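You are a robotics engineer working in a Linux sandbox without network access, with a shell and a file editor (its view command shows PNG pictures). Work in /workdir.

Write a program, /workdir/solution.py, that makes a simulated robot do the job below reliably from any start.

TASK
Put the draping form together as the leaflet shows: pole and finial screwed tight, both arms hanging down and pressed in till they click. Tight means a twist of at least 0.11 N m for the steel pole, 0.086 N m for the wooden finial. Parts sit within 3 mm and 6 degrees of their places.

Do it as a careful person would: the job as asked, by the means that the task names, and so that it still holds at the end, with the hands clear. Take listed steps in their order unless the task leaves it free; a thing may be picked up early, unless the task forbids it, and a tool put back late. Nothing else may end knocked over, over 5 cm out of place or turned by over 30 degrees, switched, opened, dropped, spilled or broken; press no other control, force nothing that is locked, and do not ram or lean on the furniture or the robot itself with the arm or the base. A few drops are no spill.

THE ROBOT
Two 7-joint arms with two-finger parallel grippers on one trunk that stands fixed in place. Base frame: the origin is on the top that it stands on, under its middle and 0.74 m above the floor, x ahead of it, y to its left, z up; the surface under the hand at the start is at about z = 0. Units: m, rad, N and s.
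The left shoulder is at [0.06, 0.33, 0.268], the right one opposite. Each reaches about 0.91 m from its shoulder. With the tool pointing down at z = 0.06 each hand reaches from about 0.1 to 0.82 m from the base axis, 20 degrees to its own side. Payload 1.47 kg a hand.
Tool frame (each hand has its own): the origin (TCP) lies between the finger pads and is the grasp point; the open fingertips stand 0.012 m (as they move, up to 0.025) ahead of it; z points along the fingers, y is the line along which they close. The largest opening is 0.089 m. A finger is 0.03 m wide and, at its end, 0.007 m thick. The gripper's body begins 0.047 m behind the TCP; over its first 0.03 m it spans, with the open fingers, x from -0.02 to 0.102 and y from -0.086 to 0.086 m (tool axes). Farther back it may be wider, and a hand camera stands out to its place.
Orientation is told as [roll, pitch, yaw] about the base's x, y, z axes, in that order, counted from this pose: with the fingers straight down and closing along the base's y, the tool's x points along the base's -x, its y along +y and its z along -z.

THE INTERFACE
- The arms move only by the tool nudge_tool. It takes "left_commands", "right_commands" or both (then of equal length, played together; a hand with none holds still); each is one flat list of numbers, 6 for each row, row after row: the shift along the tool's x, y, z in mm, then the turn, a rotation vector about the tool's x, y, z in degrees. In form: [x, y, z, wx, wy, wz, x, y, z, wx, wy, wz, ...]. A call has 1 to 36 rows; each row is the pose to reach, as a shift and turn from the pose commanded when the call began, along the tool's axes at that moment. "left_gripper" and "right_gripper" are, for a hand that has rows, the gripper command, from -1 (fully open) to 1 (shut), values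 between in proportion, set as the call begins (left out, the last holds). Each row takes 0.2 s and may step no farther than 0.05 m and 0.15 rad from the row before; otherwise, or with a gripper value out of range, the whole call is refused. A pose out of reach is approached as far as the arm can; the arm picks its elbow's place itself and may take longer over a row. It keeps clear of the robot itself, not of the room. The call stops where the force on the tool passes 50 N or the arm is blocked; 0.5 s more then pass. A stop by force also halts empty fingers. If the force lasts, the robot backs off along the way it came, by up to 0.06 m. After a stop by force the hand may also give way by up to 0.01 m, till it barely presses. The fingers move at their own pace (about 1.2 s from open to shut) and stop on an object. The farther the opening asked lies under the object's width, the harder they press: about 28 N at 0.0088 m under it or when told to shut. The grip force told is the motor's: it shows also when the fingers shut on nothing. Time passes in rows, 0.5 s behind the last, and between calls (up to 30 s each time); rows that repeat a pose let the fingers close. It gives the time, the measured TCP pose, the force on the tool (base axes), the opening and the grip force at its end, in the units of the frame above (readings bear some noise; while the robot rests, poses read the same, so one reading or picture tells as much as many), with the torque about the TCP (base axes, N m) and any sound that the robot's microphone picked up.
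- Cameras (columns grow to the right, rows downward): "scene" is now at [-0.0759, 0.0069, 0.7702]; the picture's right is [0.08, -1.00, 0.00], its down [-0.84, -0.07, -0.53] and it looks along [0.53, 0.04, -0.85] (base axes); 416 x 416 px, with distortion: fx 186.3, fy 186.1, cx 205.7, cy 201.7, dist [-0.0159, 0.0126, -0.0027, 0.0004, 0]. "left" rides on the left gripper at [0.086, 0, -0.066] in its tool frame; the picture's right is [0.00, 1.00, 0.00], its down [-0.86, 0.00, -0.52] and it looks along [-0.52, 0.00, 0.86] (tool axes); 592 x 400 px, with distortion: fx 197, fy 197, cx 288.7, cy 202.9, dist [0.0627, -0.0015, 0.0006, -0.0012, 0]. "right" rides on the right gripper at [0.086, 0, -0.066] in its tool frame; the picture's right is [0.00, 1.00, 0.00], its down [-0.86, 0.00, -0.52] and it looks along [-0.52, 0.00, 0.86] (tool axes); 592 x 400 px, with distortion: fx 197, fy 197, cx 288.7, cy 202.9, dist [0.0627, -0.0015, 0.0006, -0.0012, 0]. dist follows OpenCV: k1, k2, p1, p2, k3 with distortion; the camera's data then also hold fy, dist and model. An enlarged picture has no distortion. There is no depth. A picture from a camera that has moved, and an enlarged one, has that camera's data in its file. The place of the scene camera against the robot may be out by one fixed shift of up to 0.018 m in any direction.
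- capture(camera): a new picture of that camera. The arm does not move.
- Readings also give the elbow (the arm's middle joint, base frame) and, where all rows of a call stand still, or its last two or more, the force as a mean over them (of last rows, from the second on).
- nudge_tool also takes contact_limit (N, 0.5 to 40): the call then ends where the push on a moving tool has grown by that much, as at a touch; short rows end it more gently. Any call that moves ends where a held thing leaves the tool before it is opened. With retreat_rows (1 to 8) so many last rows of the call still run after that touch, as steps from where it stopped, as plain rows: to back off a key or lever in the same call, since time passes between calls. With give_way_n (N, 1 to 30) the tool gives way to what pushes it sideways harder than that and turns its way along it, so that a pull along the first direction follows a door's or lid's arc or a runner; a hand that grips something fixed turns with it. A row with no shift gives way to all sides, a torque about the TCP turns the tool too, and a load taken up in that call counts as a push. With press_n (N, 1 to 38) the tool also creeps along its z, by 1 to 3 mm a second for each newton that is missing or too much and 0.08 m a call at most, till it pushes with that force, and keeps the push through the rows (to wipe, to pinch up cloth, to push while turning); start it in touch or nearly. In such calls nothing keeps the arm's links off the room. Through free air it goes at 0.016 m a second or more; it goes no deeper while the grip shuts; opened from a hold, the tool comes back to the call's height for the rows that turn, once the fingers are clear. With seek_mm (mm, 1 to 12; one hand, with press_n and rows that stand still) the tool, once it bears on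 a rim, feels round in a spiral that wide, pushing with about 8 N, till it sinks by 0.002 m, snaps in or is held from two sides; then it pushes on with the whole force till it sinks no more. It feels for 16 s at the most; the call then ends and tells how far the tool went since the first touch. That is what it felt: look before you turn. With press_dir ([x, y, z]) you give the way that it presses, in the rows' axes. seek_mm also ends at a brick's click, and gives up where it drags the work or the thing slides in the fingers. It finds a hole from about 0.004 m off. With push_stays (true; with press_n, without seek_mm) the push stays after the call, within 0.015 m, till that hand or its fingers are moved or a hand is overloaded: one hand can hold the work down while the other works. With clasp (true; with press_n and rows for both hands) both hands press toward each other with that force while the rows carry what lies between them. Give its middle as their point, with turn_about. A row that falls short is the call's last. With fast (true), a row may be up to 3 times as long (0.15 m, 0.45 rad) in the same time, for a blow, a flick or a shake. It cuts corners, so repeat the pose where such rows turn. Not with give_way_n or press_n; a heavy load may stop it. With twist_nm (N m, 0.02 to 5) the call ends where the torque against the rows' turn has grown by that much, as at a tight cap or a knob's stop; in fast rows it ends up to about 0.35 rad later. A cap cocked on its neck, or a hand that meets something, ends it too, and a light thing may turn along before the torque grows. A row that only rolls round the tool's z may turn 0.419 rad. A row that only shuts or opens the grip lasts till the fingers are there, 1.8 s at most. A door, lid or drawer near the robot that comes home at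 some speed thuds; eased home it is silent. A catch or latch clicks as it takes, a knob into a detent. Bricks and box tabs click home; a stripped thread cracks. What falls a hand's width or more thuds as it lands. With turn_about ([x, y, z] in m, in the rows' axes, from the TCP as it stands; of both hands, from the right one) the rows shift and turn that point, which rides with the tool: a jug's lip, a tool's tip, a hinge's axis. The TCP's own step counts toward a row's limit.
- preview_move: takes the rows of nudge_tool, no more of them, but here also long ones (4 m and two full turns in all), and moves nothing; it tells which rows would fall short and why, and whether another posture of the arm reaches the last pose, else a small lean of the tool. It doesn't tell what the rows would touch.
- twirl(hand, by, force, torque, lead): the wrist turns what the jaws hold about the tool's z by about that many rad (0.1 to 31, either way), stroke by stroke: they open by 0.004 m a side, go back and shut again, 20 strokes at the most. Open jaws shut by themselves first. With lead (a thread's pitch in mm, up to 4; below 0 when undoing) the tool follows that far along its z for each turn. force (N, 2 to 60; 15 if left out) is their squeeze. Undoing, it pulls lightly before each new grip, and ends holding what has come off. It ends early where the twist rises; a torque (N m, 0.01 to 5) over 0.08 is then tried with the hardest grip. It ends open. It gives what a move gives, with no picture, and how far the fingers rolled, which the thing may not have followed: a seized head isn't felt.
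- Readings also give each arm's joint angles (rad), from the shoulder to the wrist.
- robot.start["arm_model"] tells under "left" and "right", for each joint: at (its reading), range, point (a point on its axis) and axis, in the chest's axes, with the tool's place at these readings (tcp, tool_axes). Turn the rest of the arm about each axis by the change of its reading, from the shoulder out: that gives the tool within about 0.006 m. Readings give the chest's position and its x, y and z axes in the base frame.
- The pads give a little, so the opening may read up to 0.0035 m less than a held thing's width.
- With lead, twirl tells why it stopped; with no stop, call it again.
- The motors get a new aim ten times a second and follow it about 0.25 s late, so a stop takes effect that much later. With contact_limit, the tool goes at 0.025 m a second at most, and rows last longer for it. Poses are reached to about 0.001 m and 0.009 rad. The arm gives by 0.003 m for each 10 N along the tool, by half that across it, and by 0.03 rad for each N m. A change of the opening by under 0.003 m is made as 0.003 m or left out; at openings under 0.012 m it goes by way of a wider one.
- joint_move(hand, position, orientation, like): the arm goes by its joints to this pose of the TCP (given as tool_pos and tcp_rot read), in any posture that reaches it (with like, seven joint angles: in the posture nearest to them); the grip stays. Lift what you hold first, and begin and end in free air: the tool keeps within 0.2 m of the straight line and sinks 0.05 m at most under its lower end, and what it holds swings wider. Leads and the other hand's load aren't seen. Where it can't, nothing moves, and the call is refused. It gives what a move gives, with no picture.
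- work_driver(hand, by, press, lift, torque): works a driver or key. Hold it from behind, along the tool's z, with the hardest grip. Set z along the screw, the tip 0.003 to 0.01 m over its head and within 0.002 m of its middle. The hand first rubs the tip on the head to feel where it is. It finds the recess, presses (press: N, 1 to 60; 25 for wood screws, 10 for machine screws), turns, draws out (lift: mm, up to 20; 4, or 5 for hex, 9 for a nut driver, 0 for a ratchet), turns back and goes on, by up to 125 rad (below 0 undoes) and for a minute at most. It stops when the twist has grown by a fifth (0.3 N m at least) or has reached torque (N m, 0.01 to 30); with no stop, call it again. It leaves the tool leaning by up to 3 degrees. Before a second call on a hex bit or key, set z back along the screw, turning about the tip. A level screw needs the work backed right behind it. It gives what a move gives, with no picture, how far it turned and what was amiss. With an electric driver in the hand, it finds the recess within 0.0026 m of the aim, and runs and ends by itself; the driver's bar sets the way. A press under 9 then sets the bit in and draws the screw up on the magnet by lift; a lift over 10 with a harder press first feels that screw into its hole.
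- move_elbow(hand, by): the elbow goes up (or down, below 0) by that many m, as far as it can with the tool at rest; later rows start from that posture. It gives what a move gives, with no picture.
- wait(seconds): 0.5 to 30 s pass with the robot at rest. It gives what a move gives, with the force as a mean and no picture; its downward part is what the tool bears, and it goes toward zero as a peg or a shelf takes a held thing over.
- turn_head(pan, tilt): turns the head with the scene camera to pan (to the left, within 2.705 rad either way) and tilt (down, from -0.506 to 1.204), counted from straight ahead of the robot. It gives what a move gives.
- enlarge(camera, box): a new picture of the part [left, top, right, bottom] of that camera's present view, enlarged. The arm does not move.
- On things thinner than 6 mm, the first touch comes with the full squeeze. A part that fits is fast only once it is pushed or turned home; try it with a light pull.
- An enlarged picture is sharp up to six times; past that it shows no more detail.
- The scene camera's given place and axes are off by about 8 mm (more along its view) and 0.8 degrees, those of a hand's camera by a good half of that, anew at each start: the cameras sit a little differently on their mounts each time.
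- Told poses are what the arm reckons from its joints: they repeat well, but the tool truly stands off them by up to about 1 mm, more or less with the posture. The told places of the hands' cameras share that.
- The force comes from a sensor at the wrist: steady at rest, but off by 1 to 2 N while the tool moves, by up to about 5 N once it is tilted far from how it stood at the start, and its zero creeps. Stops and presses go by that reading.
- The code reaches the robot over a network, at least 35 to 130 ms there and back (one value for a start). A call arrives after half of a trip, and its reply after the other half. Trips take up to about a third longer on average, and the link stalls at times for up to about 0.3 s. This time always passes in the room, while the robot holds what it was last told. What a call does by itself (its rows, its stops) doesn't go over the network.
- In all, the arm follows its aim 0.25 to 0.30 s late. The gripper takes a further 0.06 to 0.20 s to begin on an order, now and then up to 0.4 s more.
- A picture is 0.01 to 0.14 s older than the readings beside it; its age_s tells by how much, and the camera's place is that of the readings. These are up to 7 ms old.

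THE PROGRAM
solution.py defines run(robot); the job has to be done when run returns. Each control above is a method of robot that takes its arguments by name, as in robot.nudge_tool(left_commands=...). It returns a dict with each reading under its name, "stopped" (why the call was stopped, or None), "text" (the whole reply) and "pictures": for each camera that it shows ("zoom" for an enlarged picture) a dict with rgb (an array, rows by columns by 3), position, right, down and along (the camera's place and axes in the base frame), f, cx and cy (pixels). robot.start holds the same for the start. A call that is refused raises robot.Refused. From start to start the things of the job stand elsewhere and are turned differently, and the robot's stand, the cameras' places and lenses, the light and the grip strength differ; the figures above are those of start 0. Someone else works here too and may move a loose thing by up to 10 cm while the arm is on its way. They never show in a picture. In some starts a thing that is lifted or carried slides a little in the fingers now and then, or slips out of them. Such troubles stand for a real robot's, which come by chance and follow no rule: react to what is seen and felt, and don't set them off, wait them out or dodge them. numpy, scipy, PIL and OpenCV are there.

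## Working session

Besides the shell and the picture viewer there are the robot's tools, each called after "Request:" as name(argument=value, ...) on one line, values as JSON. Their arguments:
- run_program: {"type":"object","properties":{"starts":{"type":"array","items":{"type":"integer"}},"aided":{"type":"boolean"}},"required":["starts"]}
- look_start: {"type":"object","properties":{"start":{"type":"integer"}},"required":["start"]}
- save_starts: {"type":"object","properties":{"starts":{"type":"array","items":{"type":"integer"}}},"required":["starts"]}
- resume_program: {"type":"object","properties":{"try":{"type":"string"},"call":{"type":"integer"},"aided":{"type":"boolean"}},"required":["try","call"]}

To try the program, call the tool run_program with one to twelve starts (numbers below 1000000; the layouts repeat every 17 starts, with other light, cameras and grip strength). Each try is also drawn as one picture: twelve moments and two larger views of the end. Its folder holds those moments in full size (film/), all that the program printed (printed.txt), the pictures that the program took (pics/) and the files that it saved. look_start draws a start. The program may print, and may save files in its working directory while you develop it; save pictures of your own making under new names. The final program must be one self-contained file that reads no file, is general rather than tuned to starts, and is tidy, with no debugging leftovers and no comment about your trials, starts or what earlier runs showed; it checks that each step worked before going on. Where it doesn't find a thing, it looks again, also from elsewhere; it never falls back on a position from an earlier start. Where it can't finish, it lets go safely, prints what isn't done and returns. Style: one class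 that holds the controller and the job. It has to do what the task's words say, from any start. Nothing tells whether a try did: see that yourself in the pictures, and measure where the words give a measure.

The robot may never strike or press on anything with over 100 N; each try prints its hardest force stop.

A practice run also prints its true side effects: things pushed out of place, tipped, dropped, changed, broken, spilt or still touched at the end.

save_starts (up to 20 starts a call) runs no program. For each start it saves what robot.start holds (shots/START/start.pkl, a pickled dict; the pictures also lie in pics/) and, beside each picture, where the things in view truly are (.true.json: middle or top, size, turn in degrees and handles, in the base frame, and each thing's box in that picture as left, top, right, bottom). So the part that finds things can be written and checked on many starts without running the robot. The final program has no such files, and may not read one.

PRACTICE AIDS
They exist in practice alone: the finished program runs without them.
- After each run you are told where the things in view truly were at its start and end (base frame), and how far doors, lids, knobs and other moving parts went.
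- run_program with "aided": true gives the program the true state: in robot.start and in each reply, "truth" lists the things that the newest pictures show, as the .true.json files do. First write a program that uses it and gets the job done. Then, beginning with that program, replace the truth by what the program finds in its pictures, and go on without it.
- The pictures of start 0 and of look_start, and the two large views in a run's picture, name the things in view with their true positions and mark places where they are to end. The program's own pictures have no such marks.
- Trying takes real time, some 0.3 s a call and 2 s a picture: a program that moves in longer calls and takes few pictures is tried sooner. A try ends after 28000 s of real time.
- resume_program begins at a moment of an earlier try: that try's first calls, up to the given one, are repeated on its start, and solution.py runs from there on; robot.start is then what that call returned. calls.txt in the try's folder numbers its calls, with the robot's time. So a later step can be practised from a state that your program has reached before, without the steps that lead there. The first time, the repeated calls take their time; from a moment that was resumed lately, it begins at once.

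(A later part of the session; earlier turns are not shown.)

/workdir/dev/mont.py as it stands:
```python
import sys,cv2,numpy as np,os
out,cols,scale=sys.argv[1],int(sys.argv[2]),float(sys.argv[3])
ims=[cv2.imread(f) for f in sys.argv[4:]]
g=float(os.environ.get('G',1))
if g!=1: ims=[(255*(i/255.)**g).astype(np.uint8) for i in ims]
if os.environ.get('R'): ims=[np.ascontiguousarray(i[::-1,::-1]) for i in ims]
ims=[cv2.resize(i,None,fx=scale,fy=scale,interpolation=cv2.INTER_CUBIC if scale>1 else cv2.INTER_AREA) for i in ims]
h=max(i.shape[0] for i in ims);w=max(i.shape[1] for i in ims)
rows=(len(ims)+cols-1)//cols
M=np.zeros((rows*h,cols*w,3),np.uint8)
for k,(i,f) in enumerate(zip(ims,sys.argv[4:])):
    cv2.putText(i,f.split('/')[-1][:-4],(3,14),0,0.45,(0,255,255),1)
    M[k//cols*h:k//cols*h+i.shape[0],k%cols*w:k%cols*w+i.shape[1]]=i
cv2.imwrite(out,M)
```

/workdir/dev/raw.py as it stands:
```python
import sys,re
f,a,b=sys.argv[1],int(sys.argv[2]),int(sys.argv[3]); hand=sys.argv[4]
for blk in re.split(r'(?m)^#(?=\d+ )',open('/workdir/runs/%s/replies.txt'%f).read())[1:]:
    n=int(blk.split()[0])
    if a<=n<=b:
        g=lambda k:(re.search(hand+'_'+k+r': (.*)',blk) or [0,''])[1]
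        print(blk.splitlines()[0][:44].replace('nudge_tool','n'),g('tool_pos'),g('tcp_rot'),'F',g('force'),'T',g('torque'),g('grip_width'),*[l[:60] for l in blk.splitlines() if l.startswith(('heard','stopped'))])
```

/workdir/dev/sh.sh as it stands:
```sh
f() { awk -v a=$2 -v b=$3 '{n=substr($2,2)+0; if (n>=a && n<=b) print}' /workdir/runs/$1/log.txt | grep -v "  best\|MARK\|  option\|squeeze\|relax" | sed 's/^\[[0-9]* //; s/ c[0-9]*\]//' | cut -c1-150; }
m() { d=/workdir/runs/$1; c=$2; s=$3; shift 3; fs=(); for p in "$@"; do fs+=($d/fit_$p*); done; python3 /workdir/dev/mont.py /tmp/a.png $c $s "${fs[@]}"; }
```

```bash
cd /workdir; source dev/sh.sh; grep "refresh\|stand\|straight" runs/051_start109/log.txt | cut -c1-120; f 051_start109 392 560 | head -80
```

```text
[126 #90 c27] refresh 0.9091 55 [0.0126 0.5608 0.0031] []
[126 #94 c30] refresh 0.9283 55 [0.1385 0.5004 0.0035] []
[329 #163 c36] refresh 0.869 84 [0.51 1.10 0.01] []
[360 #187 c38] refresh 0.8929 84 [0.7093 -0.4753 0.0056] []
[440 #242 c46] refresh 0.9263 95 [1.30 0.25 0.01] []
[508 #286 c59] refresh 0.7623 239 [2.80 0.66 0.01] []
[508 #290 c61] refresh 0.7649 239 [2.95 0.56 0.01] []
[582 #340 c73] refresh 0.8362 235 [1.01 -0.68 0.00] []
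[662 #398 c84] refresh 0.8572 243 [3.07 0.03 0.05] []
[1138 #555 c104] refresh 0.8275 242 [2.91 -0.60 0.07] []
[1345 #678 c149] refresh 0.825 273 [2.84 -1.23 0.06] []
[1567 #809 c203] refresh 0.6955 304 [5.41 -0.55 0.07] []
[1581 #818 c205] stand 0.5932 1474 [4.84 -8.94 0.73]
[1617 #840 c214] straight [-0.8789 -0.9043 0]
#398 refresh 0.8572 243 [3.07 0.03 0.05] []
#409 inspected finial [0.8646 0.3595 0.3225 0.3087 0.8531 0.4208 0.5869 0.4305 0] 0.8538 [0.1794 0.0958 0.0293] [0.5189 0.5069 -0.6883]
#409 tilt finial 133.5
#418 close look finial 0.8496 0.8496 181 [-0.44 -0.78 -1.92]
#420 close look finial 0.6776 0.6196 352 [-0.5121 -0.0944 -0.5494]
#423 closed finial 0.0265 27.8 [0 0.3 -0.1]
#425 load finial 0.9004 123 [0.41 -0.57 -1.06] [-0.0314 -0.3406 0.0383]
#430 load finial 0.9587 121 [1.03 0.91 -0.18] [0.1409 -0.6962 -0.1695]
#431 set down finial -0.5776 [0.2 0 -0.4] [0.4977 -0.8525 0.1597]
#434 close look finial 0.7738 0.7738 168 [-0.6111 0.4454 -0.9206]
#434 tilt finial 80.52
#439 close look finial 1 1 155 [0.4264 -0.6193 0.449]
#441 close look finial 0.9124 0.8963 305 [0.1176 -0.4523 0.4428]
#444 closed finial 0.0269 28 [0.1 0.2 -0.2]
#446 load finial 0.9406 101 [-0.6526 0.6112 0.1964] [0.3568 0.0356 0.6185]
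#450 load finial 1 100 [-0.5188 -0.6801 0.5663] [-0.2837 -0.4904 -0.5006]
#452 set down finial -0.2435 [-0.1 0 0.1] [-0.0022 -0.0029 1]
#455 close look finial 0.843 0.843 121 [0.3202 0.2377 -0.4396]
#455 tilt finial 0.4783
#460 close look finial 0.9533 0.9533 150 [-0.5278 -0.2346 0.4013]
#462 close look finial 0.9286 0.9238 313 [-0.1845 -0.0253 0.5219]
#465 closed finial 0.0265 27.4 [-0.2 0 -0.3]
#467 load finial 1 119 [-0.4058 -0.0799 0.5406] [-0.0641 0.295 -0.001]
#472 load finial 0.9918 122 [0.12 1.19 0.23] [0.0368 0.2897 -0.0018]
#476 bar 28
#477 load finial 0.9648 122 [0.1907 -0.0553 -0.2535] [0.1602 -0.269 0.0274]
#481 line up finial 0.9324 80 [-0.2479 -0.2997 -0.0952] 0.7637 735 [1.40 0.04 0.35]
#484 line up finial 0.9643 124 [0.0516 0.2867 0.1265] 0.7558 705 [-0.2913 -0.1817 0.0908]
#486 lowered finial True 6.116 [0.2 0.3 0.2] [0 0] [0.0633 -0.3805]
#488 twirl None 1.606 [0.3458 0.1012 0.4643] [1.04 0.32 -0.08 0.94 0.03 1.89 2.07] 0.0386 [-0.1 0.1 -0.5]
#490 twirl None 1.606 [0.3466 0.0975 0.4644] [1.01 0.28 -0.04 0.99 0.01 1.86 2.08] 0.0386 [0.2 0 -0.5]
#492 twirl None 1.606 [0.3468 0.0973 0.4629] [0.98 0.28 -0.00 0.99 0.00 1.86 2.08] 0.0386 [0.1 0.3 -0.5]
#494 twirl None 1.606 [0.346 0.0973 0.4639] [0.96 0.28 0.02 0.99 -0.01 1.86 2.09] 0.0386 [0 -0.1 -0.4]
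#496 twirl None 1.606 [0.3459 0.0978 0.463] [0.95 0.30 0.04 0.96 -0.01 1.88 2.10] 0.0386 [0.1 -0.1 -0.6]
#498 twirl None 1.606 [0.346 0.0976 0.4622] [0.93 0.27 0.07 1.01 -0.02 1.85 2.10] 0.0386 [-0.1 0 -0.5]
#500 twirl None 1.606 [0.347 0.0971 0.4631] [0.92 0.29 0.08 0.98 -0.03 1.87 2.10] 0.0386 [0 0 -0.5]
#502 twirl None 1.606 [0.3459 0.098 0.462] [0.91 0.29 0.10 0.99 -0.02 1.87 2.10] 0.0386 [-0.1 0.4 -0.7]
#504 twirl None 1.606 [0.3462 0.097 0.4621] [0.90 0.28 0.12 1.00 -0.04 1.85 2.11] 0.0386 [0.00 0.20 -1.00]
#506 twirl None 1.606 [0.3469 0.0973 0.4613] [0.89 0.28 0.12 1.00 -0.04 1.86 2.10] 0.0386 [-0.10 0.00 -1.10]
#508 twirl None 1.606 [0.3462 0.0981 0.4616] [0.89 0.29 0.13 0.99 -0.04 1.86 2.11] 0.0386 [0 0 -0.6]
#510 twirl None 1.606 [0.3469 0.0972 0.4612] [0.88 0.29 0.14 0.99 -0.04 1.86 2.11] 0.0386 [-0.1 -0.2 -0.6]
#512 twirl None 1.606 [0.3467 0.0965 0.4613] [0.87 0.28 0.15 1.01 -0.04 1.85 2.11] 0.0386 [-0.2 0 -0.6]
#514 twirl None 1.606 [0.3462 0.0982 0.4604] [0.87 0.28 0.15 1.00 -0.04 1.85 2.11] 0.0386 [-0.2 0.1 -0.5]
#516 twirl None 1.606 [0.3464 0.0975 0.4609] [0.87 0.28 0.16 1.00 -0.05 1.85 2.12] 0.0386 [-0.2 -0.1 -0.7]
#518 twirl None 1.606 [0.3461 0.0981 0.4599] [0.86 0.29 0.16 0.99 -0.04 1.86 2.12] 0.0386 [-0.1 0 -0.4]
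#520 twirl None 1.606 [0.3473 0.0978 0.4603] [0.86 0.28 0.17 1.01 -0.05 1.85 2.11] 0.0386 [-0.1 -0.1 -0.5]
#522 twirl None 1.606 [0.3465 0.0975 0.4593] [0.86 0.28 0.17 1.01 -0.05 1.85 2.12] 0.0386 [-0.2 -0.1 -0.7]
#524 twirl None 1.606 [0.3469 0.0977 0.4596] [0.86 0.29 0.17 1.00 -0.05 1.86 2.12] 0.0386 [-0.1 0.1 -0.6]
#526 twirl None 1.606 [0.3459 0.0973 0.4592] [0.85 0.28 0.18 1.01 -0.04 1.85 2.11] 0.0386 [-0.5 0 -0.4]
#528 twirl None 1.606 [0.3464 0.098 0.4587] [0.85 0.28 0.18 1.02 -0.05 1.85 2.12] 0.0386 [-0.1 -0.2 -0.6]
#530 twirl None 1.606 [0.3465 0.0961 0.459] [0.85 0.27 0.18 1.03 -0.05 1.84 2.12] 0.0386 [-0.3 -0.1 -0.8]
#532 twirl None 1.606 [0.3463 0.0968 0.458] [0.84 0.28 0.18 1.01 -0.04 1.85 2.11] 0.0386 [-0.2 -0.1 -0.7]
#534 twirl None 1.606 [0.3456 0.0976 0.4586] [0.85 0.27 0.19 1.03 -0.06 1.84 2.12] 0.0386 [-0.4 0.1 -0.8]
#536 twirl the twist at the wrist rose to the torque asked for 1.1 [0.3462 0.0971 0.4579] [0.85 0.27 0.18 1.04 -0.05 1.83 2.15] 0.0386 [-0.1 -0.1 -0.6
#544 finial twists [0 0 0.09 0.09 0.12 0.14 0.15]
#547 upper 0.7612 362 [-0.07 -1.50 0.01] [-1.18 -0.64 70.74]
#555 refresh 0.8275 242 [2.91 -0.60 0.07] []
```

```bash
cd /workdir; source dev/sh.sh; f 051_start109 678 840 | head -70; grep -n "^#7[6-9][0-9]\|^#80[0-3]" -A12 runs/051_start109/replies.txt | grep "^[0-9]*.#\|_force\|heard" | sed 's/^[0-9]*.//' | tr '\n' ' ' | sed 's/#/\n#/g' | sed 's/left_finger_force: [0-9.]*//; s/right_finger_force: [0-9.]*//' | cut -c1-170
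```

```text
#678 refresh 0.825 273 [2.84 -1.23 0.06] []
#686 inspected arm 2 [0.7736 0.7613 0.4002 0.3948 0.7581 0.6928 0.4143 0.3646 0] 0.6552 [0.2751 -0.1075 0.0269] [-0.0276 -0.4947 0.8686]
#686   spin right 2.766 -3.142 0
#686   spin left 1.079 None None
#693 upper 0.7932 476 [0.3898 -0.2678 0.1346] [-0.0124 0.0158 0.775]
#699 spun -180 [2.90 -0.30 -0.10] [0.05 0.02 -0.01]
#702 upper 0.4438 461 [4.64 -3.64 0.12] [-0.80 -0.46 -5.82]
#707 close look arm 2 0.8868 0.8868 177 [-4.16 -0.76 -0.02]
#709 close look arm 2 0.8883 0.8675 344 [-0.6544 0.0859 0.0969]
#712 closed arm 2 0.023 28.1 [-0.1 -0.2 -0.1]
#714 load arm 2 0.9064 119 [-1.93 -2.43 1.93] [0.60 1.66 0.80]
#715   hand over 29 [4.13 4.46 4.64 4.92]
#720 load arm 2 0.9004 119 [-1.14 2.21 0.28] [-0.1858 -0.2318 0.2505]
#725 roll 106.7 111 [-0.0081 -0.0066 -0.1045]
#725 peg 0.8971 195 0.9635 [-0.0664 0.0016 0.2016]
#731 REFUSED False [-0.39 0.35 -0.17 2.22 0.56 2.34 0.99] [-0.49 0.59 -0.14 2.17 1.02 2.40 1.49]
#736 taker sees 0.853 144 [-0.07 -1.01 -0.95]
#741 closed arm 2 0.023 27.6 [-0.6 -0.1 0.3]
#745 handed 0.9603 210 [-0.0097 0.1365 -0.7663] [-0.21 0.4169 -0.0299]
#753 load arm 2 0.7333 45 [-1.20 -1.04 -0.78] [0.3596 -0.1155 0.0123]
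#762 upper 0.6748 265 [0.09 -1.34 0.15] [-0.32 1.52 4.53]
#767 line up 0.8082 73 0.5206 250 [0.7148 -0.2421 0.8667] [0.193 0.0333 0.1731]
#774 roll 62.47 55.06 [0.09 -0.04 -1.63]
#774 line up 0.7614 158 0.573 436 [0.0796 -0.3997 -0.0664] [-0.285 -0.2079 0.4888]
#777 entered [0 0] [-0.07 0.40 -3.34] [0.8124 0.719 0.371] [-0.20 0.60 -1.00]
#781 upper 0.9435 230 [0.23 1.18 -0.10] [0.74 -0.27 3.14]
#784 holding 40 0.0386 [-0.2 0.4 -0.5]
#796 pressed True 0.9806
#801 upper 0.8629 299 [-0.8378 -0.2037 0.0235] [0.35 -0.04 -2.05]
#802 hangs 0.9688 161 [0.69 1.54 -2.15] [0.1054 -0.5687 0.4588]
#809 refresh 0.6955 304 [5.41 -0.55 0.07] []
#818 stand 0.5932 1474 [4.84 -8.94 0.73]
#823 upper 0.3815 376 [-2.35 -1.27 0.11] [-0.82 0.70 21.61]
#840 upper 0.6596 563 [-1.01 9.61 -0.04] [1.21 -0.79 -20.90]
#840 straight [-0.8789 -0.9043 0]

#760 joint_move {'hand': 'left', 'position': [0.35792793862385136, 0.021213962979286155, 0.4633281434154551], 'like': [0.1753089553323594, -0.18332301513394905, 0.5043011
#761 nudge_tool {} left_force: [0.0, -0.3, -0.3]  
#762 enlarge {'camera': 'left', 'box': [146, 154, 402, 327]} 
#763 nudge_tool {'contact_limit': 5} left_force: [0.1, -0.4, -0.3]  right_force: [-0.6, 0.2, -0.8] 
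#764 nudge_tool {} left_force: [0.0, -0.5, -0.2]  right_force: [-0.5, 0.4, -1.0] 
#765 nudge_tool {} left_force: [0.1, -0.5, -0.1]  right_force: [-0.5, 0.3, -0.8] 
#766 nudge_tool {} left_force: [0.0, -0.4, -0.1]  right_force: [-0.8, 0.2, -0.7] 
#767 enlarge {'camera': 'left', 'box': [220, 151, 331, 226]} 
#768 joint_move {'hand': 'left', 'position': [0.29737397575861196, -0.011543945906465132, 0.42891346008310766], 'like': [0.394526862095441, -0.22146008558296515, 0.818971
#769 nudge_tool {} left_force: [0.4, -0.6, -0.6]  
#770 nudge_tool {'contact_limit': 5} left_force: [0.3, -0.6, -0.6]  right_force: [-0.4, 0.6, -1.0] 
#771 nudge_tool {} left_force: [0.4, -0.5, -0.7]  right_force: [-0.8, 0.7, -0.9] 
#772 nudge_tool {} left_force: [0.2, -0.6, -0.7]  right_force: [-0.5, 0.4, -0.9] 
#773 nudge_tool {} left_force: [0.4, -0.6, -0.7]  right_force: [-0.5, 0.4, -0.8] 
#774 enlarge {'camera': 'left', 'box': [226, 167, 325, 234]} 
#775 nudge_tool {'contact_limit': 5} left_force: [0.3, -0.5, -0.8]  right_force: [-0.5, 0.5, -1.2] 
#776 nudge_tool {'contact_limit': 2.5} left_force: [0.4, -0.5, -0.7]  right_force: [-0.2, 0.6, -1.0] 
#777 enlarge {'camera': 'left', 'box': [231, 167, 330, 234]} 
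#778 nudge_tool {'left_gripper': -0.101123595505618} left_force: [0.5, -0.4, -0.6]  
#779 joint_move {'hand': 'left', 'position': [0.2842050717450223, 0.08880752915791497, 0.46349527371363475], 'like': [1.0903928391021533, -0.7437900678095785, 0.222740339
#780 nudge_tool {} left_force: [0.3, -0.7, -0.6]  
#781 enlarge {'camera': 'left', 'box': [17, 0, 549, 360]} 
#782 nudge_tool {} left_force: [0.3, -0.6, -0.9]  right_force: [-0.5, 0.7, -1.2] 
#783 nudge_tool {'contact_limit': 4} left_force: [0.3, -0.6, -0.8]  right_force: [-0.4, 0.6, -0.9] 
#784 nudge_tool {'left_gripper': 1.0} left_force: [-0.2, 0.4, -0.5]  
#785 nudge_tool {} left_force: [-0.2, 1.1, -0.6]  right_force: [0.1, -1.8, -1.1] 
#786 nudge_tool {} left_force: [-0.3, 2.8, -0.3]  right_force: [0.6, -4.4, -1.0] 
#787 nudge_tool {} left_force: [-0.7, 4.6, -0.1]  right_force: [0.4, -6.3, -1.1] 
#788 nudge_tool {} left_force: [-1.1, 5.3, -0.1]  right_force: [0.8, -7.2, -0.9] 
#789 nudge_tool {} left_force: [-1.1, 6.4, 0.3]  right_force: [1.0, -8.3, -1.4] 
#790 nudge_tool {} left_force: [-1.5, 7.2, 0.3]  right_force: [1.3, -9.3, -1.0] 
#791 nudge_tool {} left_force: [-1.2, 8.6, 0.5]  right_force: [1.1, -11.6, -1.1] 
#792 nudge_tool {} left_force: [-0.8, 9.7, 0.8]  right_force: [0.2, -13.3, -0.7] 
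#793 nudge_tool {} left_force: [-1.2, 11.0, 0.9]  right_force: [0.8, -14.1, -1.8] 
#794 nudge_tool {} left_force: [-0.6, 6.8, 0.0]  right_force: [1.2, -7.6, -2.9] 
#795 nudge_tool {} left_force: [0.3, 3.2, -0.4]  right_force: [0.2, -3.7, -2.6] 
#796 nudge_tool {} left_force: [-0.6, 1.8, -0.6]  right_force: [1.1, -1.9, -2.7] 
#797 nudge_tool {'right_gripper': -0.056179775280899014} left_force: [0.5, -0.3, -0.7]  
#798 nudge_tool {} left_force: [0.4, -0.3, -0.8]  right_force: [-0.6, 0.6, -0.5] 
#799 nudge_tool {'left_gripper': -0.13707865168539346} left_force: [0.6, -0.6, -0.8]  
#800 nudge_tool {} left_force: [0.1, -0.8, -0.7]  right_force: [-0.4, 0.6, -0.8] 
#801 enlarge {'camera': 'left', 'box': [16, 0, 549, 360]} 
#802 enlarge {'camera': 'right', 'box': [176, 168, 402, 321]} 
#803 joint_move {'hand': 'left', 'position': [0.28690859097379806, 0.15038831039066902, 0.5268460015677048], 'like': [0.8951841429117524, -0.8135044515734613, 0.237995128
```

```bash
cd /workdir; source dev/sh.sh; python3 dev/raw.py 051_start109 690 703 left 2>&1 | cut -c1-200; python3 dev/raw.py 051_start109 690 703 right 2>&1 | cut -c1-200;  m 051_start109 2 1 0693 0702 0823 0840
```

```text
690 joint_move {'hand': 'left', 'position':  [0.3005, 0.453, 0.532] [-0.07, 0.017, 2.723] F [0.1, -0.2, -0.3] T [0.03, 0.02, -0.01] 0.0495
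691 joint_move {'hand': 'left', 'position':  [0.3436, 0.0949, 0.5072] [-0.009, 0.024, -2.955] F [0.5, -0.1, -0.3] T [0.03, 0.09, -0.01] 0.0495
692 n {} [0.3439, 0.0953, 0.5073] [-0.009, 0.024, -2.955] F [0.0, -0.2, -0.4] T [0.03, 0.01, -0.01] 0.0495
693 enlarge {'camera': 'left', 'box': [197,    F  T  
694 n {'contact_limit': 4} [0.3439, 0.0946, 0.4577] [-0.009, 0.024, -2.955] F [0.0, 0.0, -0.1] T [0.01, 0.01, -0.01] 0.0495
695 n {} [0.3453, 0.0959, 0.4575] [-0.009, 0.023, -2.955] F [-0.1, -0.3, -0.3] T [0.04, 0.01, -0.02] 0.0495
696 n {} [0.3451, 0.0948, 0.4575] [-0.009, 0.023, -2.955] F [-0.1, -0.1, -0.2] T [0.02, 0.0, -0.01] 0.0495
697 n {} [0.344, 0.0947, 0.4577] [-0.009, 0.024, -2.955] F [0.0, -0.2, -0.2] T [0.04, 0.02, -0.01] 0.0495
698 n {'left_gripper': 1.0} [0.3441, 0.0948, 0.4576] [-0.009, 0.024, -2.955] F [0.1, 0.6, 0.2] T [0.03, 0.02, -0.01] 0.0265
699 n {} [0.3446, 0.0948, 0.4582] [0.009, -0.023, 0.189] F [2.9, -0.3, -0.1] T [0.05, 0.02, -0.01] 0.0265
700 n {'left_gripper': -0.101123595 [0.3435, 0.0946, 0.4579] [0.009, -0.023, 0.187] F [0.1, -0.2, -0.3] T [0.03, 0.02, -0.01] 0.0488
701 n {} [0.3444, 0.0949, 0.5077] [0.009, -0.023, 0.189] F [0.1, -0.1, -0.7] T [0.01, 0.04, -0.01] 0.0488
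702 enlarge {'camera': 'left', 'box': [196,    F  T  
703 n {'left_gripper': 0.2162921348 [0.3444, 0.095, 0.5074] [0.009, -0.023, 0.189] F [-0.2, -0.1, -0.5] T [0.02, 0.0, -0.01] 0.0347
690 joint_move {'hand': 'left', 'position':  [0.2696, -0.4989, 0.4994] [0.003, 0.0, -2.356] F [-0.1, 0.1, -0.5] T [-0.02, -0.03, -0.02] 0.0472
691 joint_move {'hand': 'left', 'position':  [0.2697, -0.4988, 0.4993] [0.003, 0.0, -2.356] F [-0.1, -0.1, -0.8] T [0.01, -0.04, -0.01] 0.0472
692 n {} [0.2697, -0.4988, 0.4993] [0.003, 0.0, -2.356] F [-0.1, 0.1, -0.7] T [-0.02, -0.03, -0.02] 0.0472
693 enlarge {'camera': 'left', 'box': [197,    F  T  
694 n {'contact_limit': 4} [0.2697, -0.4988, 0.4994] [0.003, 0.0, -2.356] F [-0.1, -0.2, -0.7] T [0.02, -0.04, -0.02] 0.0472
695 n {} [0.2697, -0.4988, 0.4993] [0.003, 0.0, -2.356] F [-0.2, 0.0, -0.8] T [-0.01, -0.05, -0.01] 0.0472
696 n {} [0.2697, -0.4988, 0.4993] [0.003, 0.0, -2.356] F [0.0, 0.0, -0.6] T [-0.01, -0.02, -0.02] 0.0472
697 n {} [0.2697, -0.4988, 0.4993] [0.002, 0.0, -2.356] F [-0.1, -0.1, -0.7] T [0.01, -0.04, -0.01] 0.0472
698 n {'left_gripper': 1.0} [0.2697, -0.4988, 0.4993] [0.003, 0.0, -2.356] F [-0.2, 0.1, -0.6] T [-0.02, -0.05, -0.01] 0.0472
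699 n {} [0.2697, -0.4988, 0.4993] [0.003, 0.0, -2.356] F [0.0, 0.0, -0.8] T [-0.02, -0.02, -0.02] 0.0472
700 n {'left_gripper': -0.101123595 [0.2697, -0.4988, 0.4993] [0.003, 0.0, -2.356] F [-0.3, 0.2, -0.5] T [-0.04, -0.06, -0.01] 0.0472
701 n {} [0.2697, -0.4988, 0.4994] [0.003, 0.0, -2.356] F [-0.1, 0.1, -0.8] T [-0.02, -0.04, -0.01] 0.0472
702 enlarge {'camera': 'left', 'box': [196,    F  T  
703 n {'left_gripper': 0.2162921348 [0.2697, -0.4988, 0.4993] [0.003, 0.0, -2.356] F [-0.1, 0.1, -0.5] T [-0.02, -0.03, -0.02] 0.0472
```

View /tmp/a.png

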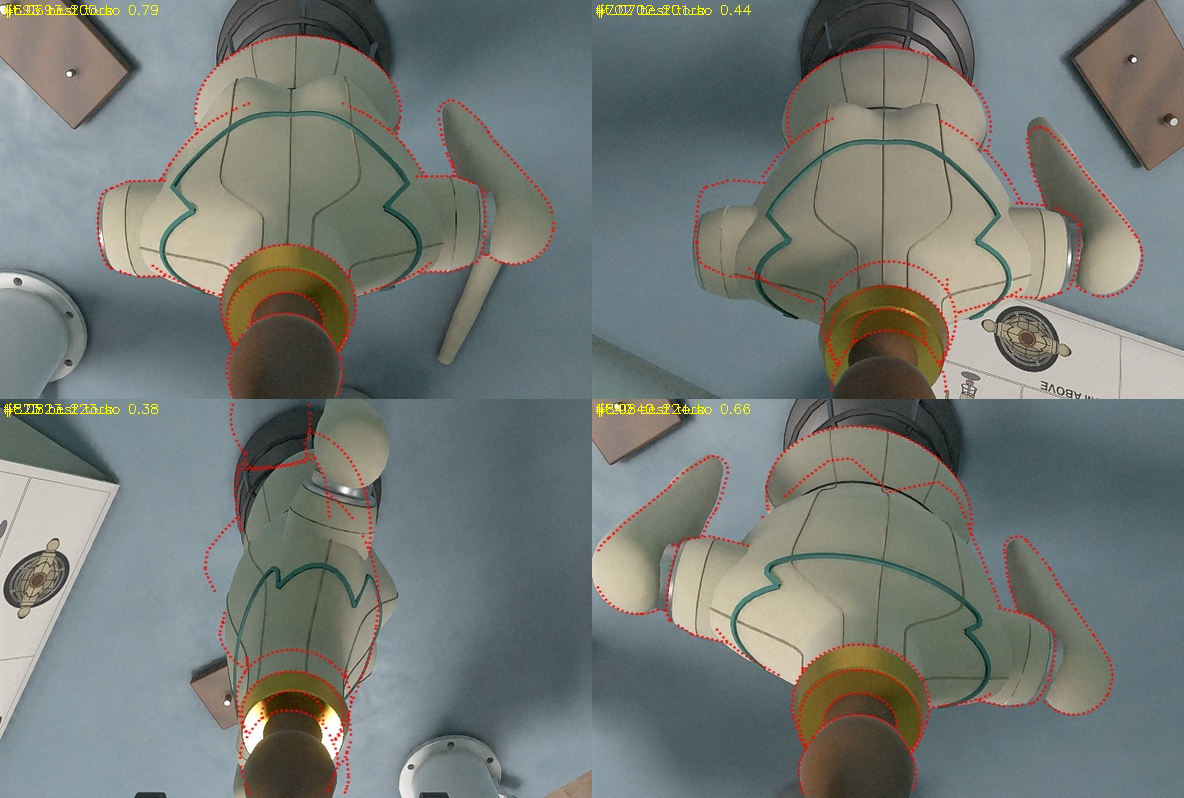

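```bash
cd /workdir; source dev/sh.sh; for r in "1100 1119" "1138 1157" "1279 1292" "1453 1469"; do python3 dev/raw.py 051_start106 $r left 2>&1 | cut -c1-150 | grep -v enlarge; echo; done;  m 051_start106 3 0.8 1101 1119 1139 1292 1454 1469
```

```text
1100 n {} [0.3078, 0.1668, 0.5084] [0.004, 0.026, 1.663] F [1.0, 0.3, 1.2] T [-0.06, 0.16, -0.01] 0.0504
1102 n {'contact_limit': 4} [0.3065, 0.1642, 0.4578] [0.004, 0.026, 1.663] F [0.9, 0.3, 1.2] T [-0.06, 0.14, -0.01] 0.0504
1103 n {} [0.3065, 0.164, 0.459] [0.004, 0.026, 1.663] F [0.8, 0.2, 1.2] T [-0.03, 0.14, -0.01] 0.0504
1104 n {} [0.3065, 0.164, 0.459] [0.004, 0.026, 1.663] F [0.9, 0.1, 1.2] T [-0.03, 0.14, -0.01] 0.0504
1105 n {} [0.3064, 0.1642, 0.458] [0.004, 0.026, 1.663] F [1.1, 0.2, 1.2] T [-0.03, 0.18, -0.01] 0.0504
1106 n {} [0.3075, 0.1572, 0.4581] [0.0, 0.0, 1.663] F [0.9, 0.3, 0.9] T [-0.07, 0.15, 0.0] 0.0504
1107 n {'left_gripper': 1.0} [0.3075, 0.1573, 0.458] [0.0, 0.0, 1.663] F [0.8, 0.4, 1.1] T [-0.07, 0.14, 0.0] 0.0263
1108 n {} [0.3075, 0.1573, 0.458] [0.0, 0.0, 1.663] F [0.8, 0.5, 1.2] T [-0.08, 0.14, 0.0] 0.0263
1109 n {'left_gripper': -0.10112359 [0.3075, 0.1573, 0.458] [0.0, 0.0, 1.663] F [0.9, 0.4, 1.0] T [-0.07, 0.14, 0.0] 0.049
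1110 n {} [0.3079, 0.1569, 0.4576] [0.002, -0.002, -3.042] F [1.0, 0.3, 1.1] T [-0.06, 0.16, -0.01] 0.049
1111 n {} [0.3079, 0.1582, 0.4586] [0.002, -0.002, -3.044] F [0.9, 0.2, 1.1] T [-0.05, 0.14, -0.01] 0.049
1112 n {} [0.3078, 0.1571, 0.4574] [0.002, -0.002, -3.044] F [1.0, 0.1, 1.1] T [-0.04, 0.15, 0.0] 0.049
1113 n {} [0.3078, 0.1571, 0.4584] [0.002, -0.002, -3.044] F [1.1, 0.3, 1.0] T [-0.06, 0.17, -0.01] 0.049
1114 n {'left_gripper': 1.0} [0.3079, 0.1571, 0.4585] [0.002, -0.002, -3.044] F [1.1, 0.5, 1.2] T [-0.05, 0.17, -0.01] 0.0263
1115 n {} [0.3079, 0.1571, 0.4584] [0.002, -0.002, -3.044] F [1.1, 0.5, 1.1] T [-0.05, 0.18, -0.01] 0.0263
1116 n {'left_gripper': -0.10112359 [0.3078, 0.1572, 0.4584] [0.002, -0.002, -3.044] F [1.1, 0.3, 1.0] T [-0.06, 0.18, -0.01] 0.049
1117 n {'left_gripper': -0.10112359 [0.3079, 0.1572, 0.4584] [0.002, -0.002, -3.044] F [1.1, 0.3, 0.9] T [-0.06, 0.18, -0.01] 0.049
1118 n {} [0.3079, 0.1572, 0.5081] [0.002, -0.002, -3.044] F [1.1, 0.2, 0.8] T [-0.06, 0.19, -0.01] 0.049

1138 n {} [0.3099, 0.1637, 0.509] [0.024, 0.002, 2.993] F [1.1, 0.6, 1.0] T [-0.09, 0.19, -0.01] 0.049
1140 n {'contact_limit': 4} [0.3094, 0.1633, 0.4592] [0.024, 0.002, 2.993] F [1.3, 0.6, 1.0] T [-0.11, 0.21, -0.01] 0.049
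1141 n {} [0.3085, 0.1635, 0.4581] [0.024, 0.002, 2.993] F [1.2, 0.6, 1.0] T [-0.1, 0.2, -0.01] 0.049
1142 n {} [0.3086, 0.1624, 0.4593] [0.024, 0.002, 2.993] F [1.4, 0.6, 1.1] T [-0.09, 0.23, -0.01] 0.049
1143 n {} [0.3084, 0.1635, 0.4591] [0.024, 0.002, 2.993] F [1.4, 0.7, 1.2] T [-0.1, 0.23, -0.01] 0.049
1144 n {} [0.3087, 0.1571, 0.4588] [-0.002, -0.003, 2.993] F [1.4, 0.5, 1.2] T [-0.1, 0.23, 0.0] 0.049
1145 n {} [0.3076, 0.1571, 0.4588] [-0.002, -0.003, 2.993] F [1.4, 0.6, 0.9] T [-0.11, 0.23, 0.0] 0.049
1146 n {} [0.3074, 0.1578, 0.4598] [-0.002, -0.002, 2.993] F [1.3, 0.4, 0.9] T [-0.07, 0.21, 0.0] 0.049
1147 n {} [0.3087, 0.1578, 0.4599] [-0.002, -0.002, 2.993] F [1.1, 0.3, 0.9] T [-0.06, 0.19, 0.0] 0.049
1148 n {'left_gripper': 1.0} [0.3087, 0.1577, 0.4595] [-0.002, -0.002, 2.993] F [1.3, 0.6, 1.0] T [-0.07, 0.23, -0.01] 0.0263
1149 n {} [0.3087, 0.1577, 0.4595] [-0.002, -0.002, 2.993] F [1.2, 0.5, 0.9] T [-0.05, 0.22, -0.01] 0.0263
1150 n {'left_gripper': -0.10112359 [0.3087, 0.1577, 0.4595] [-0.002, -0.002, 2.993] F [1.3, 0.5, 0.9] T [-0.09, 0.22, 0.0] 0.049
1151 n {} [0.308, 0.1574, 0.459] [-0.002, 0.002, -1.719] F [1.2, 0.5, 0.9] T [-0.09, 0.2, -0.01] 0.049
1152 n {'left_gripper': 1.0} [0.3081, 0.1574, 0.4589] [-0.002, 0.0, -1.719] F [1.2, 0.5, 1.0] T [-0.1, 0.22, -0.01] 0.0263
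1153 n {} [0.3081, 0.1574, 0.4589] [-0.002, 0.0, -1.719] F [1.2, 0.6, 1.0] T [-0.1, 0.2, -0.01] 0.0263
1154 n {'left_gripper': -0.10112359 [0.3081, 0.1574, 0.4589] [-0.002, 0.0, -1.719] F [1.3, 0.5, 0.9] T [-0.09, 0.21, -0.01] 0.049
1155 n {'left_gripper': -0.10112359 [0.3081, 0.1574, 0.4589] [-0.002, 0.0, -1.719] F [1.2, 0.5, 0.9] T [-0.11, 0.19, -0.01] 0.049
1156 n {} [0.3088, 0.1574, 0.5093] [-0.002, 0.0, -1.719] F [1.3, 0.6, 0.8] T [-0.11, 0.21, -0.01] 0.049

1279 n {} [0.3098, 0.1634, 0.5087] [0.014, 0.017, 1.951] F [1.2, 0.1, 1.2] T [-0.02, 0.2, -0.01] 0.049
1281 n {'contact_limit': 4} [0.3098, 0.1626, 0.4588] [0.014, 0.017, 1.951] F [1.1, 0.0, 1.3] T [-0.02, 0.18, -0.01] 0.049
1282 n {} [0.3078, 0.1582, 0.4587] [-0.002, 0.003, 1.952] F [1.1, 0.2, 1.2] T [-0.03, 0.18, 0.0] 0.049
1283 n {'left_gripper': 1.0} [0.3078, 0.1582, 0.4587] [0.0, 0.003, 1.952] F [1.2, 0.1, 1.4] T [-0.03, 0.2, 0.0] 0.0263
1284 n {} [0.3078, 0.1582, 0.4587] [0.0, 0.003, 1.952] F [1.0, 0.2, 1.5] T [-0.04, 0.18, -0.01] 0.0263
1285 n {'left_gripper': -0.10112359 [0.3078, 0.1582, 0.4587] [0.0, 0.003, 1.952] F [1.1, 0.2, 1.1] T [-0.04, 0.18, -0.01] 0.049
1286 n {} [0.3081, 0.1579, 0.459] [0.0, 0.002, -2.763] F [1.1, -0.2, 1.1] T [0.01, 0.18, -0.01] 0.049
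1287 n {'left_gripper': 1.0} [0.3081, 0.158, 0.4591] [0.0, 0.002, -2.763] F [1.3, -0.1, 1.4] T [0.0, 0.2, -0.01] 0.0263
1288 n {} [0.3081, 0.158, 0.459] [0.0, 0.002, -2.763] F [1.2, -0.1, 1.3] T [0.0, 0.2, -0.02] 0.0263
1289 n {'left_gripper': -0.10112359 [0.3081, 0.158, 0.459] [0.0, 0.002, -2.763] F [1.1, -0.2, 1.1] T [0.01, 0.18, -0.02] 0.049
1290 n {'left_gripper': -0.10112359 [0.3081, 0.158, 0.459] [0.0, 0.002, -2.763] F [1.3, -0.1, 1.1] T [0.0, 0.21, -0.01] 0.049
1291 n {} [0.3081, 0.1585, 0.5088] [0.002, 0.002, -2.763] F [1.1, 0.1, 1.0] T [-0.03, 0.18, -0.01] 0.049

1453 n {} [0.3098, 0.1637, 0.5082] [0.01, 0.016, 1.686] F [1.1, -0.2, 1.5] T [0.03, 0.18, -0.01] 0.049
1455 n {'contact_limit': 4} [0.3101, 0.1627, 0.4583] [0.009, 0.016, 1.688] F [1.4, -0.1, 1.5] T [0.02, 0.21, -0.01] 0.049
1456 n {} [0.308, 0.1584, 0.4581] [-0.002, 0.0, 1.688] F [1.2, -0.1, 1.3] T [0.01, 0.2, 0.0] 0.049
1457 n {} [0.3079, 0.1584, 0.4581] [-0.002, 0.0, 1.688] F [1.3, -0.1, 1.4] T [0.01, 0.2, 0.0] 0.049
1458 n {} [0.3091, 0.1576, 0.459] [-0.002, 0.0, 1.688] F [1.4, -0.2, 1.3] T [0.02, 0.22, 0.0] 0.049
1459 n {} [0.3081, 0.1573, 0.458] [-0.002, 0.0, 1.688] F [1.2, -0.2, 1.3] T [0.02, 0.18, -0.01] 0.049
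1460 n {'left_gripper': 1.0} [0.3081, 0.1585, 0.4581] [0.0, 0.0, 1.688] F [1.3, -0.3, 1.3] T [0.02, 0.2, 0.0] 0.0263
1461 n {} [0.3081, 0.1584, 0.4581] [0.0, 0.0, 1.688] F [1.2, -0.3, 1.5] T [0.01, 0.19, -0.01] 0.0263
1462 n {'left_gripper': -0.10112359 [0.3081, 0.1584, 0.458] [0.0, 0.0, 1.688] F [1.3, -0.2, 1.3] T [0.03, 0.2, 0.0] 0.049
1463 n {} [0.3082, 0.1584, 0.4581] [0.0, -0.002, -3.028] F [1.4, -0.1, 1.4] T [0.0, 0.22, -0.01] 0.049
1464 n {'left_gripper': 1.0} [0.3082, 0.1584, 0.4581] [0.0, -0.002, -3.028] F [1.3, 0.0, 1.7] T [0.01, 0.21, -0.01] 0.0263
1465 n {} [0.3082, 0.1584, 0.4581] [0.0, -0.002, -3.028] F [1.3, 0.1, 1.6] T [-0.02, 0.2, -0.01] 0.0263
1466 n {'left_gripper': -0.10112359 [0.3082, 0.1584, 0.4581] [0.0, -0.002, -3.028] F [1.3, 0.0, 1.4] T [0.0, 0.2, -0.01] 0.049
1467 n {'left_gripper': -0.10112359 [0.3082, 0.1584, 0.4581] [0.0, -0.002, -3.028] F [1.4, -0.1, 1.3] T [0.01, 0.22, -0.01] 0.049
1468 n {} [0.3083, 0.1586, 0.5079] [0.0, -0.002, -3.028] F [1.4, -0.1, 1.2] T [0.0, 0.23, -0.01] 0.049
```

View /tmp/a.png

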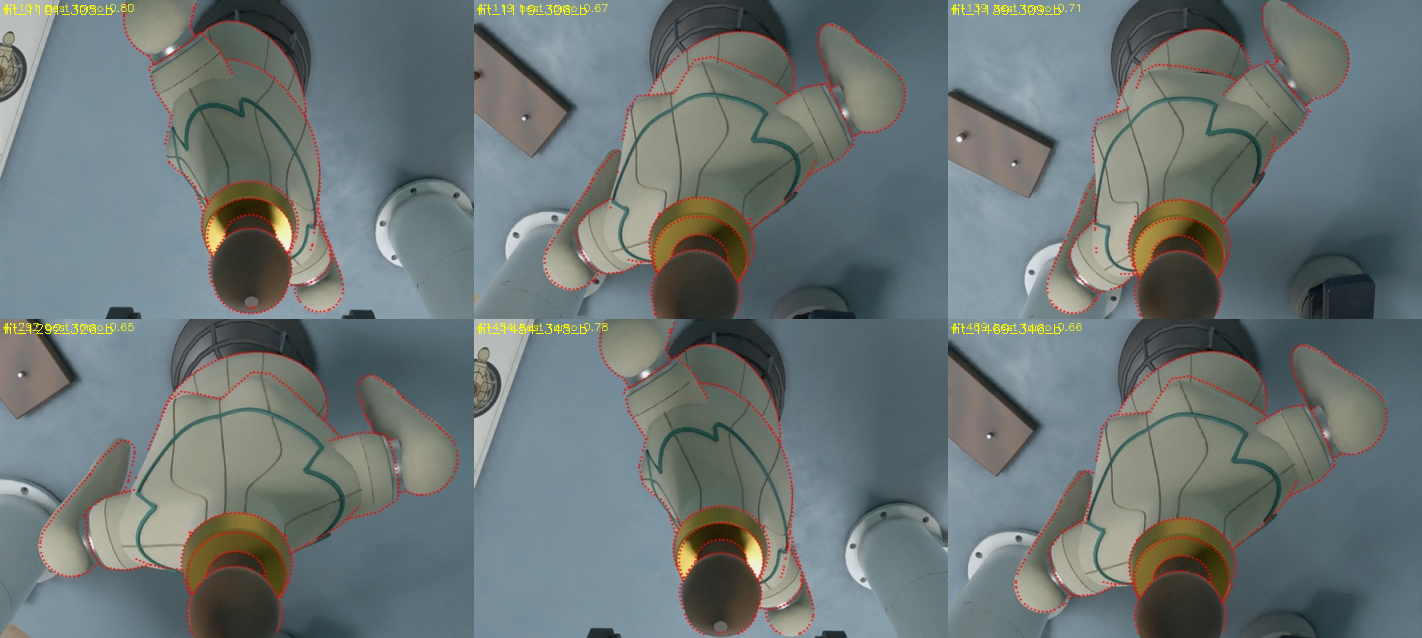

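```bash
cd /workdir; source dev/sh.sh; f 051_start105 160 290 | cut -c1-140| head -60; echo; f 051_start106 735 800 | cut -c1-140 | head -40
```

```text
#165 inspected pole [0.9062 0.9102 0] 0.8819 [0.1479 0.1293 0.0157] [0 0 1]
#165 tilt pole 0
#172 close look pole 0.923 0.923 212 [-1.36 0.22 0.68]
#174 close look pole 0.8101 0.6972 422 [-0.0604 -0.1494 0.1627]
#177 closed pole 0.0096 23.9 [-0.40 -1.00 0.40]
#179 load pole 0.7152 135 [3.47 -0.52 5.15] [0.1399 0.8134 -0.0003]
#182 load pole 0.7713 147 [-1.01 0.06 5.59] [-0.0835 -0.4814 0.0034]
#188 line up pole 0.8558 283 [-0.55 0.06 1.97] 0.9979 482 [-0.2594 0.2919 -0.411]
#194 line up pole 0.8717 292 [-0.44 0.18 1.30] 0.9939 493 [-0.0699 -0.0286 0.0317]
#198 lowered pole True 8.721 [-0.70 -0.40 2.10] [0 0] [-0.7622 0.2946]
#204 lowered pole True 9.346 [-1.20 -4.60 2.70] [-0.56 2.13] [-0.7028 0.2048]
#205 lowered pole True 9.242 [-0.50 -4.80 0.90] [-0.82 1.15] [-0.0832 -0.0983]
#206 lowered pole True 9.241 [-0.70 -4.40 1.50] [-0.9242 0.1282] [-0.5 0.1128]
#207 lowered pole True 9.347 [-1.30 -4.90 3.60] [-1.08 -0.83] [-0.8063 0.4043]
#208 lowered pole True 9.345 [-1.30 -4.40 3.50] [-1.35 -1.85] [0.1216 0.1943]
#209 lowered pole True 9.238 [-1.10 -4.60 3.20] [-1.63 -2.80] [-0.2931 0.7173]
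#210 lowered pole True 9.05 [-1.30 -4.60 3.50] [-1.86 -3.78] [-1.02 -0.39]
#211 lowered pole True 9.134 [-1.60 -4.30 3.20] [-2.14 -4.76] [-0.2795 0.9255]
#212 lowered pole True 8.638 [-1.50 -4.20 2.70] [-2.48 -5.69] [-0.3829 -0.1864]
#213 lowered pole True 8.631 [-1.10 -4.80 2.70] [-2.81 -6.60] [-0.5885 0.4409]
#214 lowered pole True 8.637 [-1.30 -4.40 2.90] [-3.04 -7.61] [-1.20 -0.37]
#215 lowered pole True 8.523 [-1.10 -4.30 2.60] [-3.32 -8.56] [-0.0529 0.3559]
#216 lowered pole True 8.426 [-1.10 -4.40 3.30] [-3.56 -9.50] [-0.0541 -0.2569]
#217 lowered pole True 8.423 [-0.90 -4.40 3.20] [-3.80 -10.45] [-0.0529 -0.3441]
#218 lowered pole True 8.423 [-1.10 -4.50 4.30] [-3.99 -11.40] [0.0471 -0.3441]
#219 lowered pole True 8.423 [-1.50 -4.60 4.00] [-4.23 -12.37] [0.0471 -0.2441]
#220 lowered pole True 8.428 [-1.50 -6.20 6.10] [-4.55 -13.34] [0.0388 0.0373]
#221 lowered pole True 8.222 [-0.90 -1.80 2.80] [-4.84 -14.56] [0.0477 -0.0312]
#222 lowered pole True 8.221 [0.10 0.50 2.40] [-5.11 -15.10] [0.1558 -0.0192]
#226 lowered pole True 8.421 [-0.2 0 0.8] [0.56 -2.13] [1.14 -2.42]
#232 lowered pole True 8.222 [-0.20 -0.80 2.30] [-2.12 0.58] [-1.97 2.37]
#238 lowered pole True 8.322 [-0.20 -0.10 1.90] [2.12 -0.58] [2.95 0.36]
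#241 lowered pole True 8.72 [-0.2 0.2 0.1] [-1.56 -1.55] [-0.85 -1.31]
#245 lowered pole True 8.524 [-0.20 -0.80 1.80] [1.56 1.55] [2.33 2.56]
#245 SETBACK screwing the pole on the pole did not go down on to its seat 
#247 SETBACK screwing the pole on the pole slipped out of the fingers 
#252 refresh 0.963 61 [0.4792 0.3696 -0.0045] []
#259 inspected pole [0.7784 0] 0.5414 [0.3619 -0.4251 0.0029] [0.00 0.00 1.00]
#259 tilt pole 0
#263 close look pole 0.8273 0.8273 210 [0.3923 0.6488 -0.5505]
#265 close look pole 0.8804 0.8705 416 [-0.0456 0.6852 -0.9573]
#268 closed pole 0.0096 23.8 [-0.40 -1.00 -0.30]
#270 load pole 0.6298 134 [1.39 0.89 5.06] [-0.244 0.3481 -0.0014]
#273 load pole 0.6709 142 [0.8854 0.0161 -0.1883] [0.0383 0.4664 0.0029]
#277 line up pole 0.6557 284 [-1.03 -0.03 1.29] 0.9262 510 [1.15 -0.04 0.28]
#283 line up pole 0.8133 289 [-1.44 0.75 1.71] 0.9319 493 [0.0819 -0.1802 0.0264]
#288 lowered pole True 4.656 [1.00 0.10 -19.20] [0 0] [0.5294 0.0808]
#290 twirl None 1.606 [0.2617 -0.0589 0.2346] [0.27 -0.56 0.56 2.46 0.32 1.18 1.89] 0.016 [-0.40 -1.00 -0.20]

#736 holding 60 0.0385 [1.60 1.30 2.40]
#769 pressed False -10.86
#770 SETBACK the first arm arm 1 did not click 
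#783 refresh 0.8057 253 [3.95 1.96 0.05] []
#783   spin right 2.74 -1.047 0
#787 upper 0.7771 365 [-0.53 -1.61 -0.22] [-0.96 1.06 -1.38]
#790 spun -60 [0.2 0.1 0.9] [-0.02 0.06 0]
#793 upper 0.8072 368 [0.3977 0.2477 -0.1822] [-0.2333 -0.2092 0.3722]
#793 SETBACK the first arm arm 1 cannot be brought to its socket 
#795   hand over 24 [2.92 3.54 3.72 3.82]
#796 REFUSED False [-0.27 0.19 0.31 2.15 0.31 2.33 1.36] [-0.03 0.62 0.32 2.17 1.80 2.29 0.69]
#796 REFUSED False [-0.27 0.19 0.31 2.15 0.31 2.33 1.36] [-0.03 0.62 0.32 2.17 1.80 2.29 0.69]
#796 REFUSED True [-0.27 0.19 0.31 2.15 0.31 2.33 1.36] [-0.03 0.62 0.32 2.17 1.80 2.29 0.69]
```

```bash
cd /workdir; source dev/sh.sh; f 051_start106 690 737 | cut -c1-160 | head -40; grep squeeze runs/051_start106/log.txt | head -34 | cut -c1-120 | awk 'NR%3==1'; grep -n "def feel_down" -A28 src/40_handling.py; grep -n "def look_at_torso" -A11 src/60_job.py; grep -n "def spin_torso" -A12 src/70_arms.py
```

```text
#691 closed arm 1 0.023 28.1 [6.40 4.80 -0.80]
#695 handed 0.7937 232 [0.85 -1.20 1.14] [-0.246 0.5762 -0.2377]
#699 load arm 1 0.7619 42 [-3.01 1.03 0.48] [-1.18 -1.12 -0.02]
#707 upper 0.9103 171 [-0.1842 -0.7142 -0.0553] [0.47 -0.26 49.14]
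#712 line up 0.7967 94 0.7935 96 [0.1811 0.1631 -0.1026] [3.33 -0.38 -0.26]
#720 roll 93.23 93.47 [-0.0027 0.0185 0.6552]
#720 line up 0.7657 220 0.6876 282 [0.6142 -0.5559 0.1903] [-0.3495 0.3896 -0.2039]
#726 entered [0 0] [-0.78 -18.05 -6.14] [0.1563 0.6622 0.4565] [7.20 3.20 -3.10]
#730 upper 0.9255 161 [2.58 -0.11 0.04] [-0.15 -0.75 2.60]
#736 holding 60 0.0385 [1.60 1.30 2.40]
[1396 #737 c182]   squeeze 2.073 1.685 [-1.22 -0.33 -2.07] False
[1399 #740 c182]   squeeze 0.7684 0.7778 [0.0998 -0.64 -0.7684] False
[1402 #743 c182]   squeeze 0.9838 0.8157 [0.12 -2.25 -0.98] False
[1405 #746 c182]   squeeze 2.692 2.42 [0.10 -2.14 -2.69] False
[1408 #749 c182]   squeeze 6.077 5.801 [-0.84 -2.33 -6.08] False
[1412 #752 c182]   squeeze 10.22 8.113 [-0.49 -1.75 -10.22] False
[1415 #755 c182]   squeeze 14.41 12.43 [-0.31 -3.87 -14.41] False
[1418 #758 c182]   squeeze 17.02 14.22 [-0.34 -3.91 -17.02] False
[1421 #761 c182]   squeeze 21.7 18.41 [-1.49 -4.17 -21.70] False
[1424 #764 c182]   squeeze 2.831 3.147 [0.34 -5.25 -2.83] False
[1666 #926 c224]   squeeze -0.2073 0.01576 [0.1067 0.3945 0.2073] False
[1669 #929 c224]   squeeze 3.624 1.953 [0.31 -1.48 -3.62] False
217:    def feel_down(self, hand, low, play):
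218-        """Lowers the load to within the play of a height. It eases away from what presses on it sideways,
219-        and where it is held up it tries a little to each side."""
220-        unloaded, aside, centre, misses = self.force(hand), np.zeros(3), np.zeros(3), 0
221-        phase, deepest = self.random.uniform(0, 2 * np.pi), self.gap(hand)
222-        for _ in range(30):
223-            height = max(self.gap(hand) - 0.02, low)
224-            held_up = self.lower(hand, height, aside)
225-            push = (self.force(hand) - unloaded) * (1, 1, 0)
226-            self.note('lowered', self.held[hand][0], held_up, self.gap(hand) / MM, self.force(hand) - unloaded, aside[:2] / MM, (self.load_pose(hand) - self.seat(self.held[hand][0]))[:2, 3] / MM)
227-            if self.gap(hand) < low + play and (held_up or height == low):
228-                return
229-            if self.gap(hand) < deepest - 0.004:
230-                deepest, centre, misses = self.gap(hand), aside, 0
231-            if np.linalg.norm(push) > 1.5:
232-                aside = aside + unit(push) * (0.3 + 0.15 * np.linalg.norm(push)) * MM
233-            elif held_up and misses < 6:
234-                aside, misses = centre + 2.2 * MM * heading(phase + AROUND[[0, 12, 4, 16, 8, 20]][misses]), misses + 1
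235-                self.slide(hand, 2 * MM * Z)
236-                self.hover(hand, self.gap(hand), aside)
237-            elif held_up:
238-                break
239-        raise Setback(f'the {self.held[hand][0]} did not go down on to its seat')
240-
241-    def let_go(self, hand, rise):
242-        name = self.held[hand][0]
243-        self.things[name], self.held[hand] = self.load_pose(hand), None
244-        self.set_opening(hand, self.opening(hand) + PLAY + 0.002)
245-        self.slide(hand, rise * Z, rest=1)
233:    def look_at_torso(self, hand):
234-        """Finds how the torso stands and how far it has spun on the pole."""
235-        view = self.zoom(hand, place(self.things['torso'], PARTS['torso'].points), 0.015)
236-        upper = self.best_fit([view], [self.upper_guess((1.5, 1.5, .5, 1.2, 1.2, 6), angle * DEG)
237-                                       for angle in sorted(range(-84, 90, 12), key=abs)], (30, 20, 14, 8, 4, 2.5))
238-        self.note('upper', upper.score, upper.count, (upper.pose - self.things['torso'])[:3, 3] / MM, rotation_vector(upper.pose @ inverse(self.things['torso'])) / DEG)
239-        if upper.score < 0.35:
240-            raise Setback('the torso is not where it was')
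241-        self.move_upper(upper.pose)
242-
243-    def hold_torso(self, hand):
244-        """Takes the torso by the neck, with the jaws closing along the line of the shoulders."""
49:    def spin_torso(self, angle):
50-        """Turns the torso on its pole by the finial."""
51-        if not angle or abs(angle) < 0.01:
52-            return
53-        hand = self.reach_finial(angle)
54-        self.set_opening(hand, 0)
55-        self.glide(hand, self.aims[hand] @ turn(-Z * angle), rest=3)
56-        self.note('spun', angle / DEG, self.force(hand), np.array(self.now[hand + '_torque']))
57-        self.things.update(self.spun(angle))
58-        self.leave_finial(hand)
59-
60-    def meet(self, giver, grip):
61-        """Holds a load out and brings the other hand near to its grip on it; tells whether both hands got there."""
```

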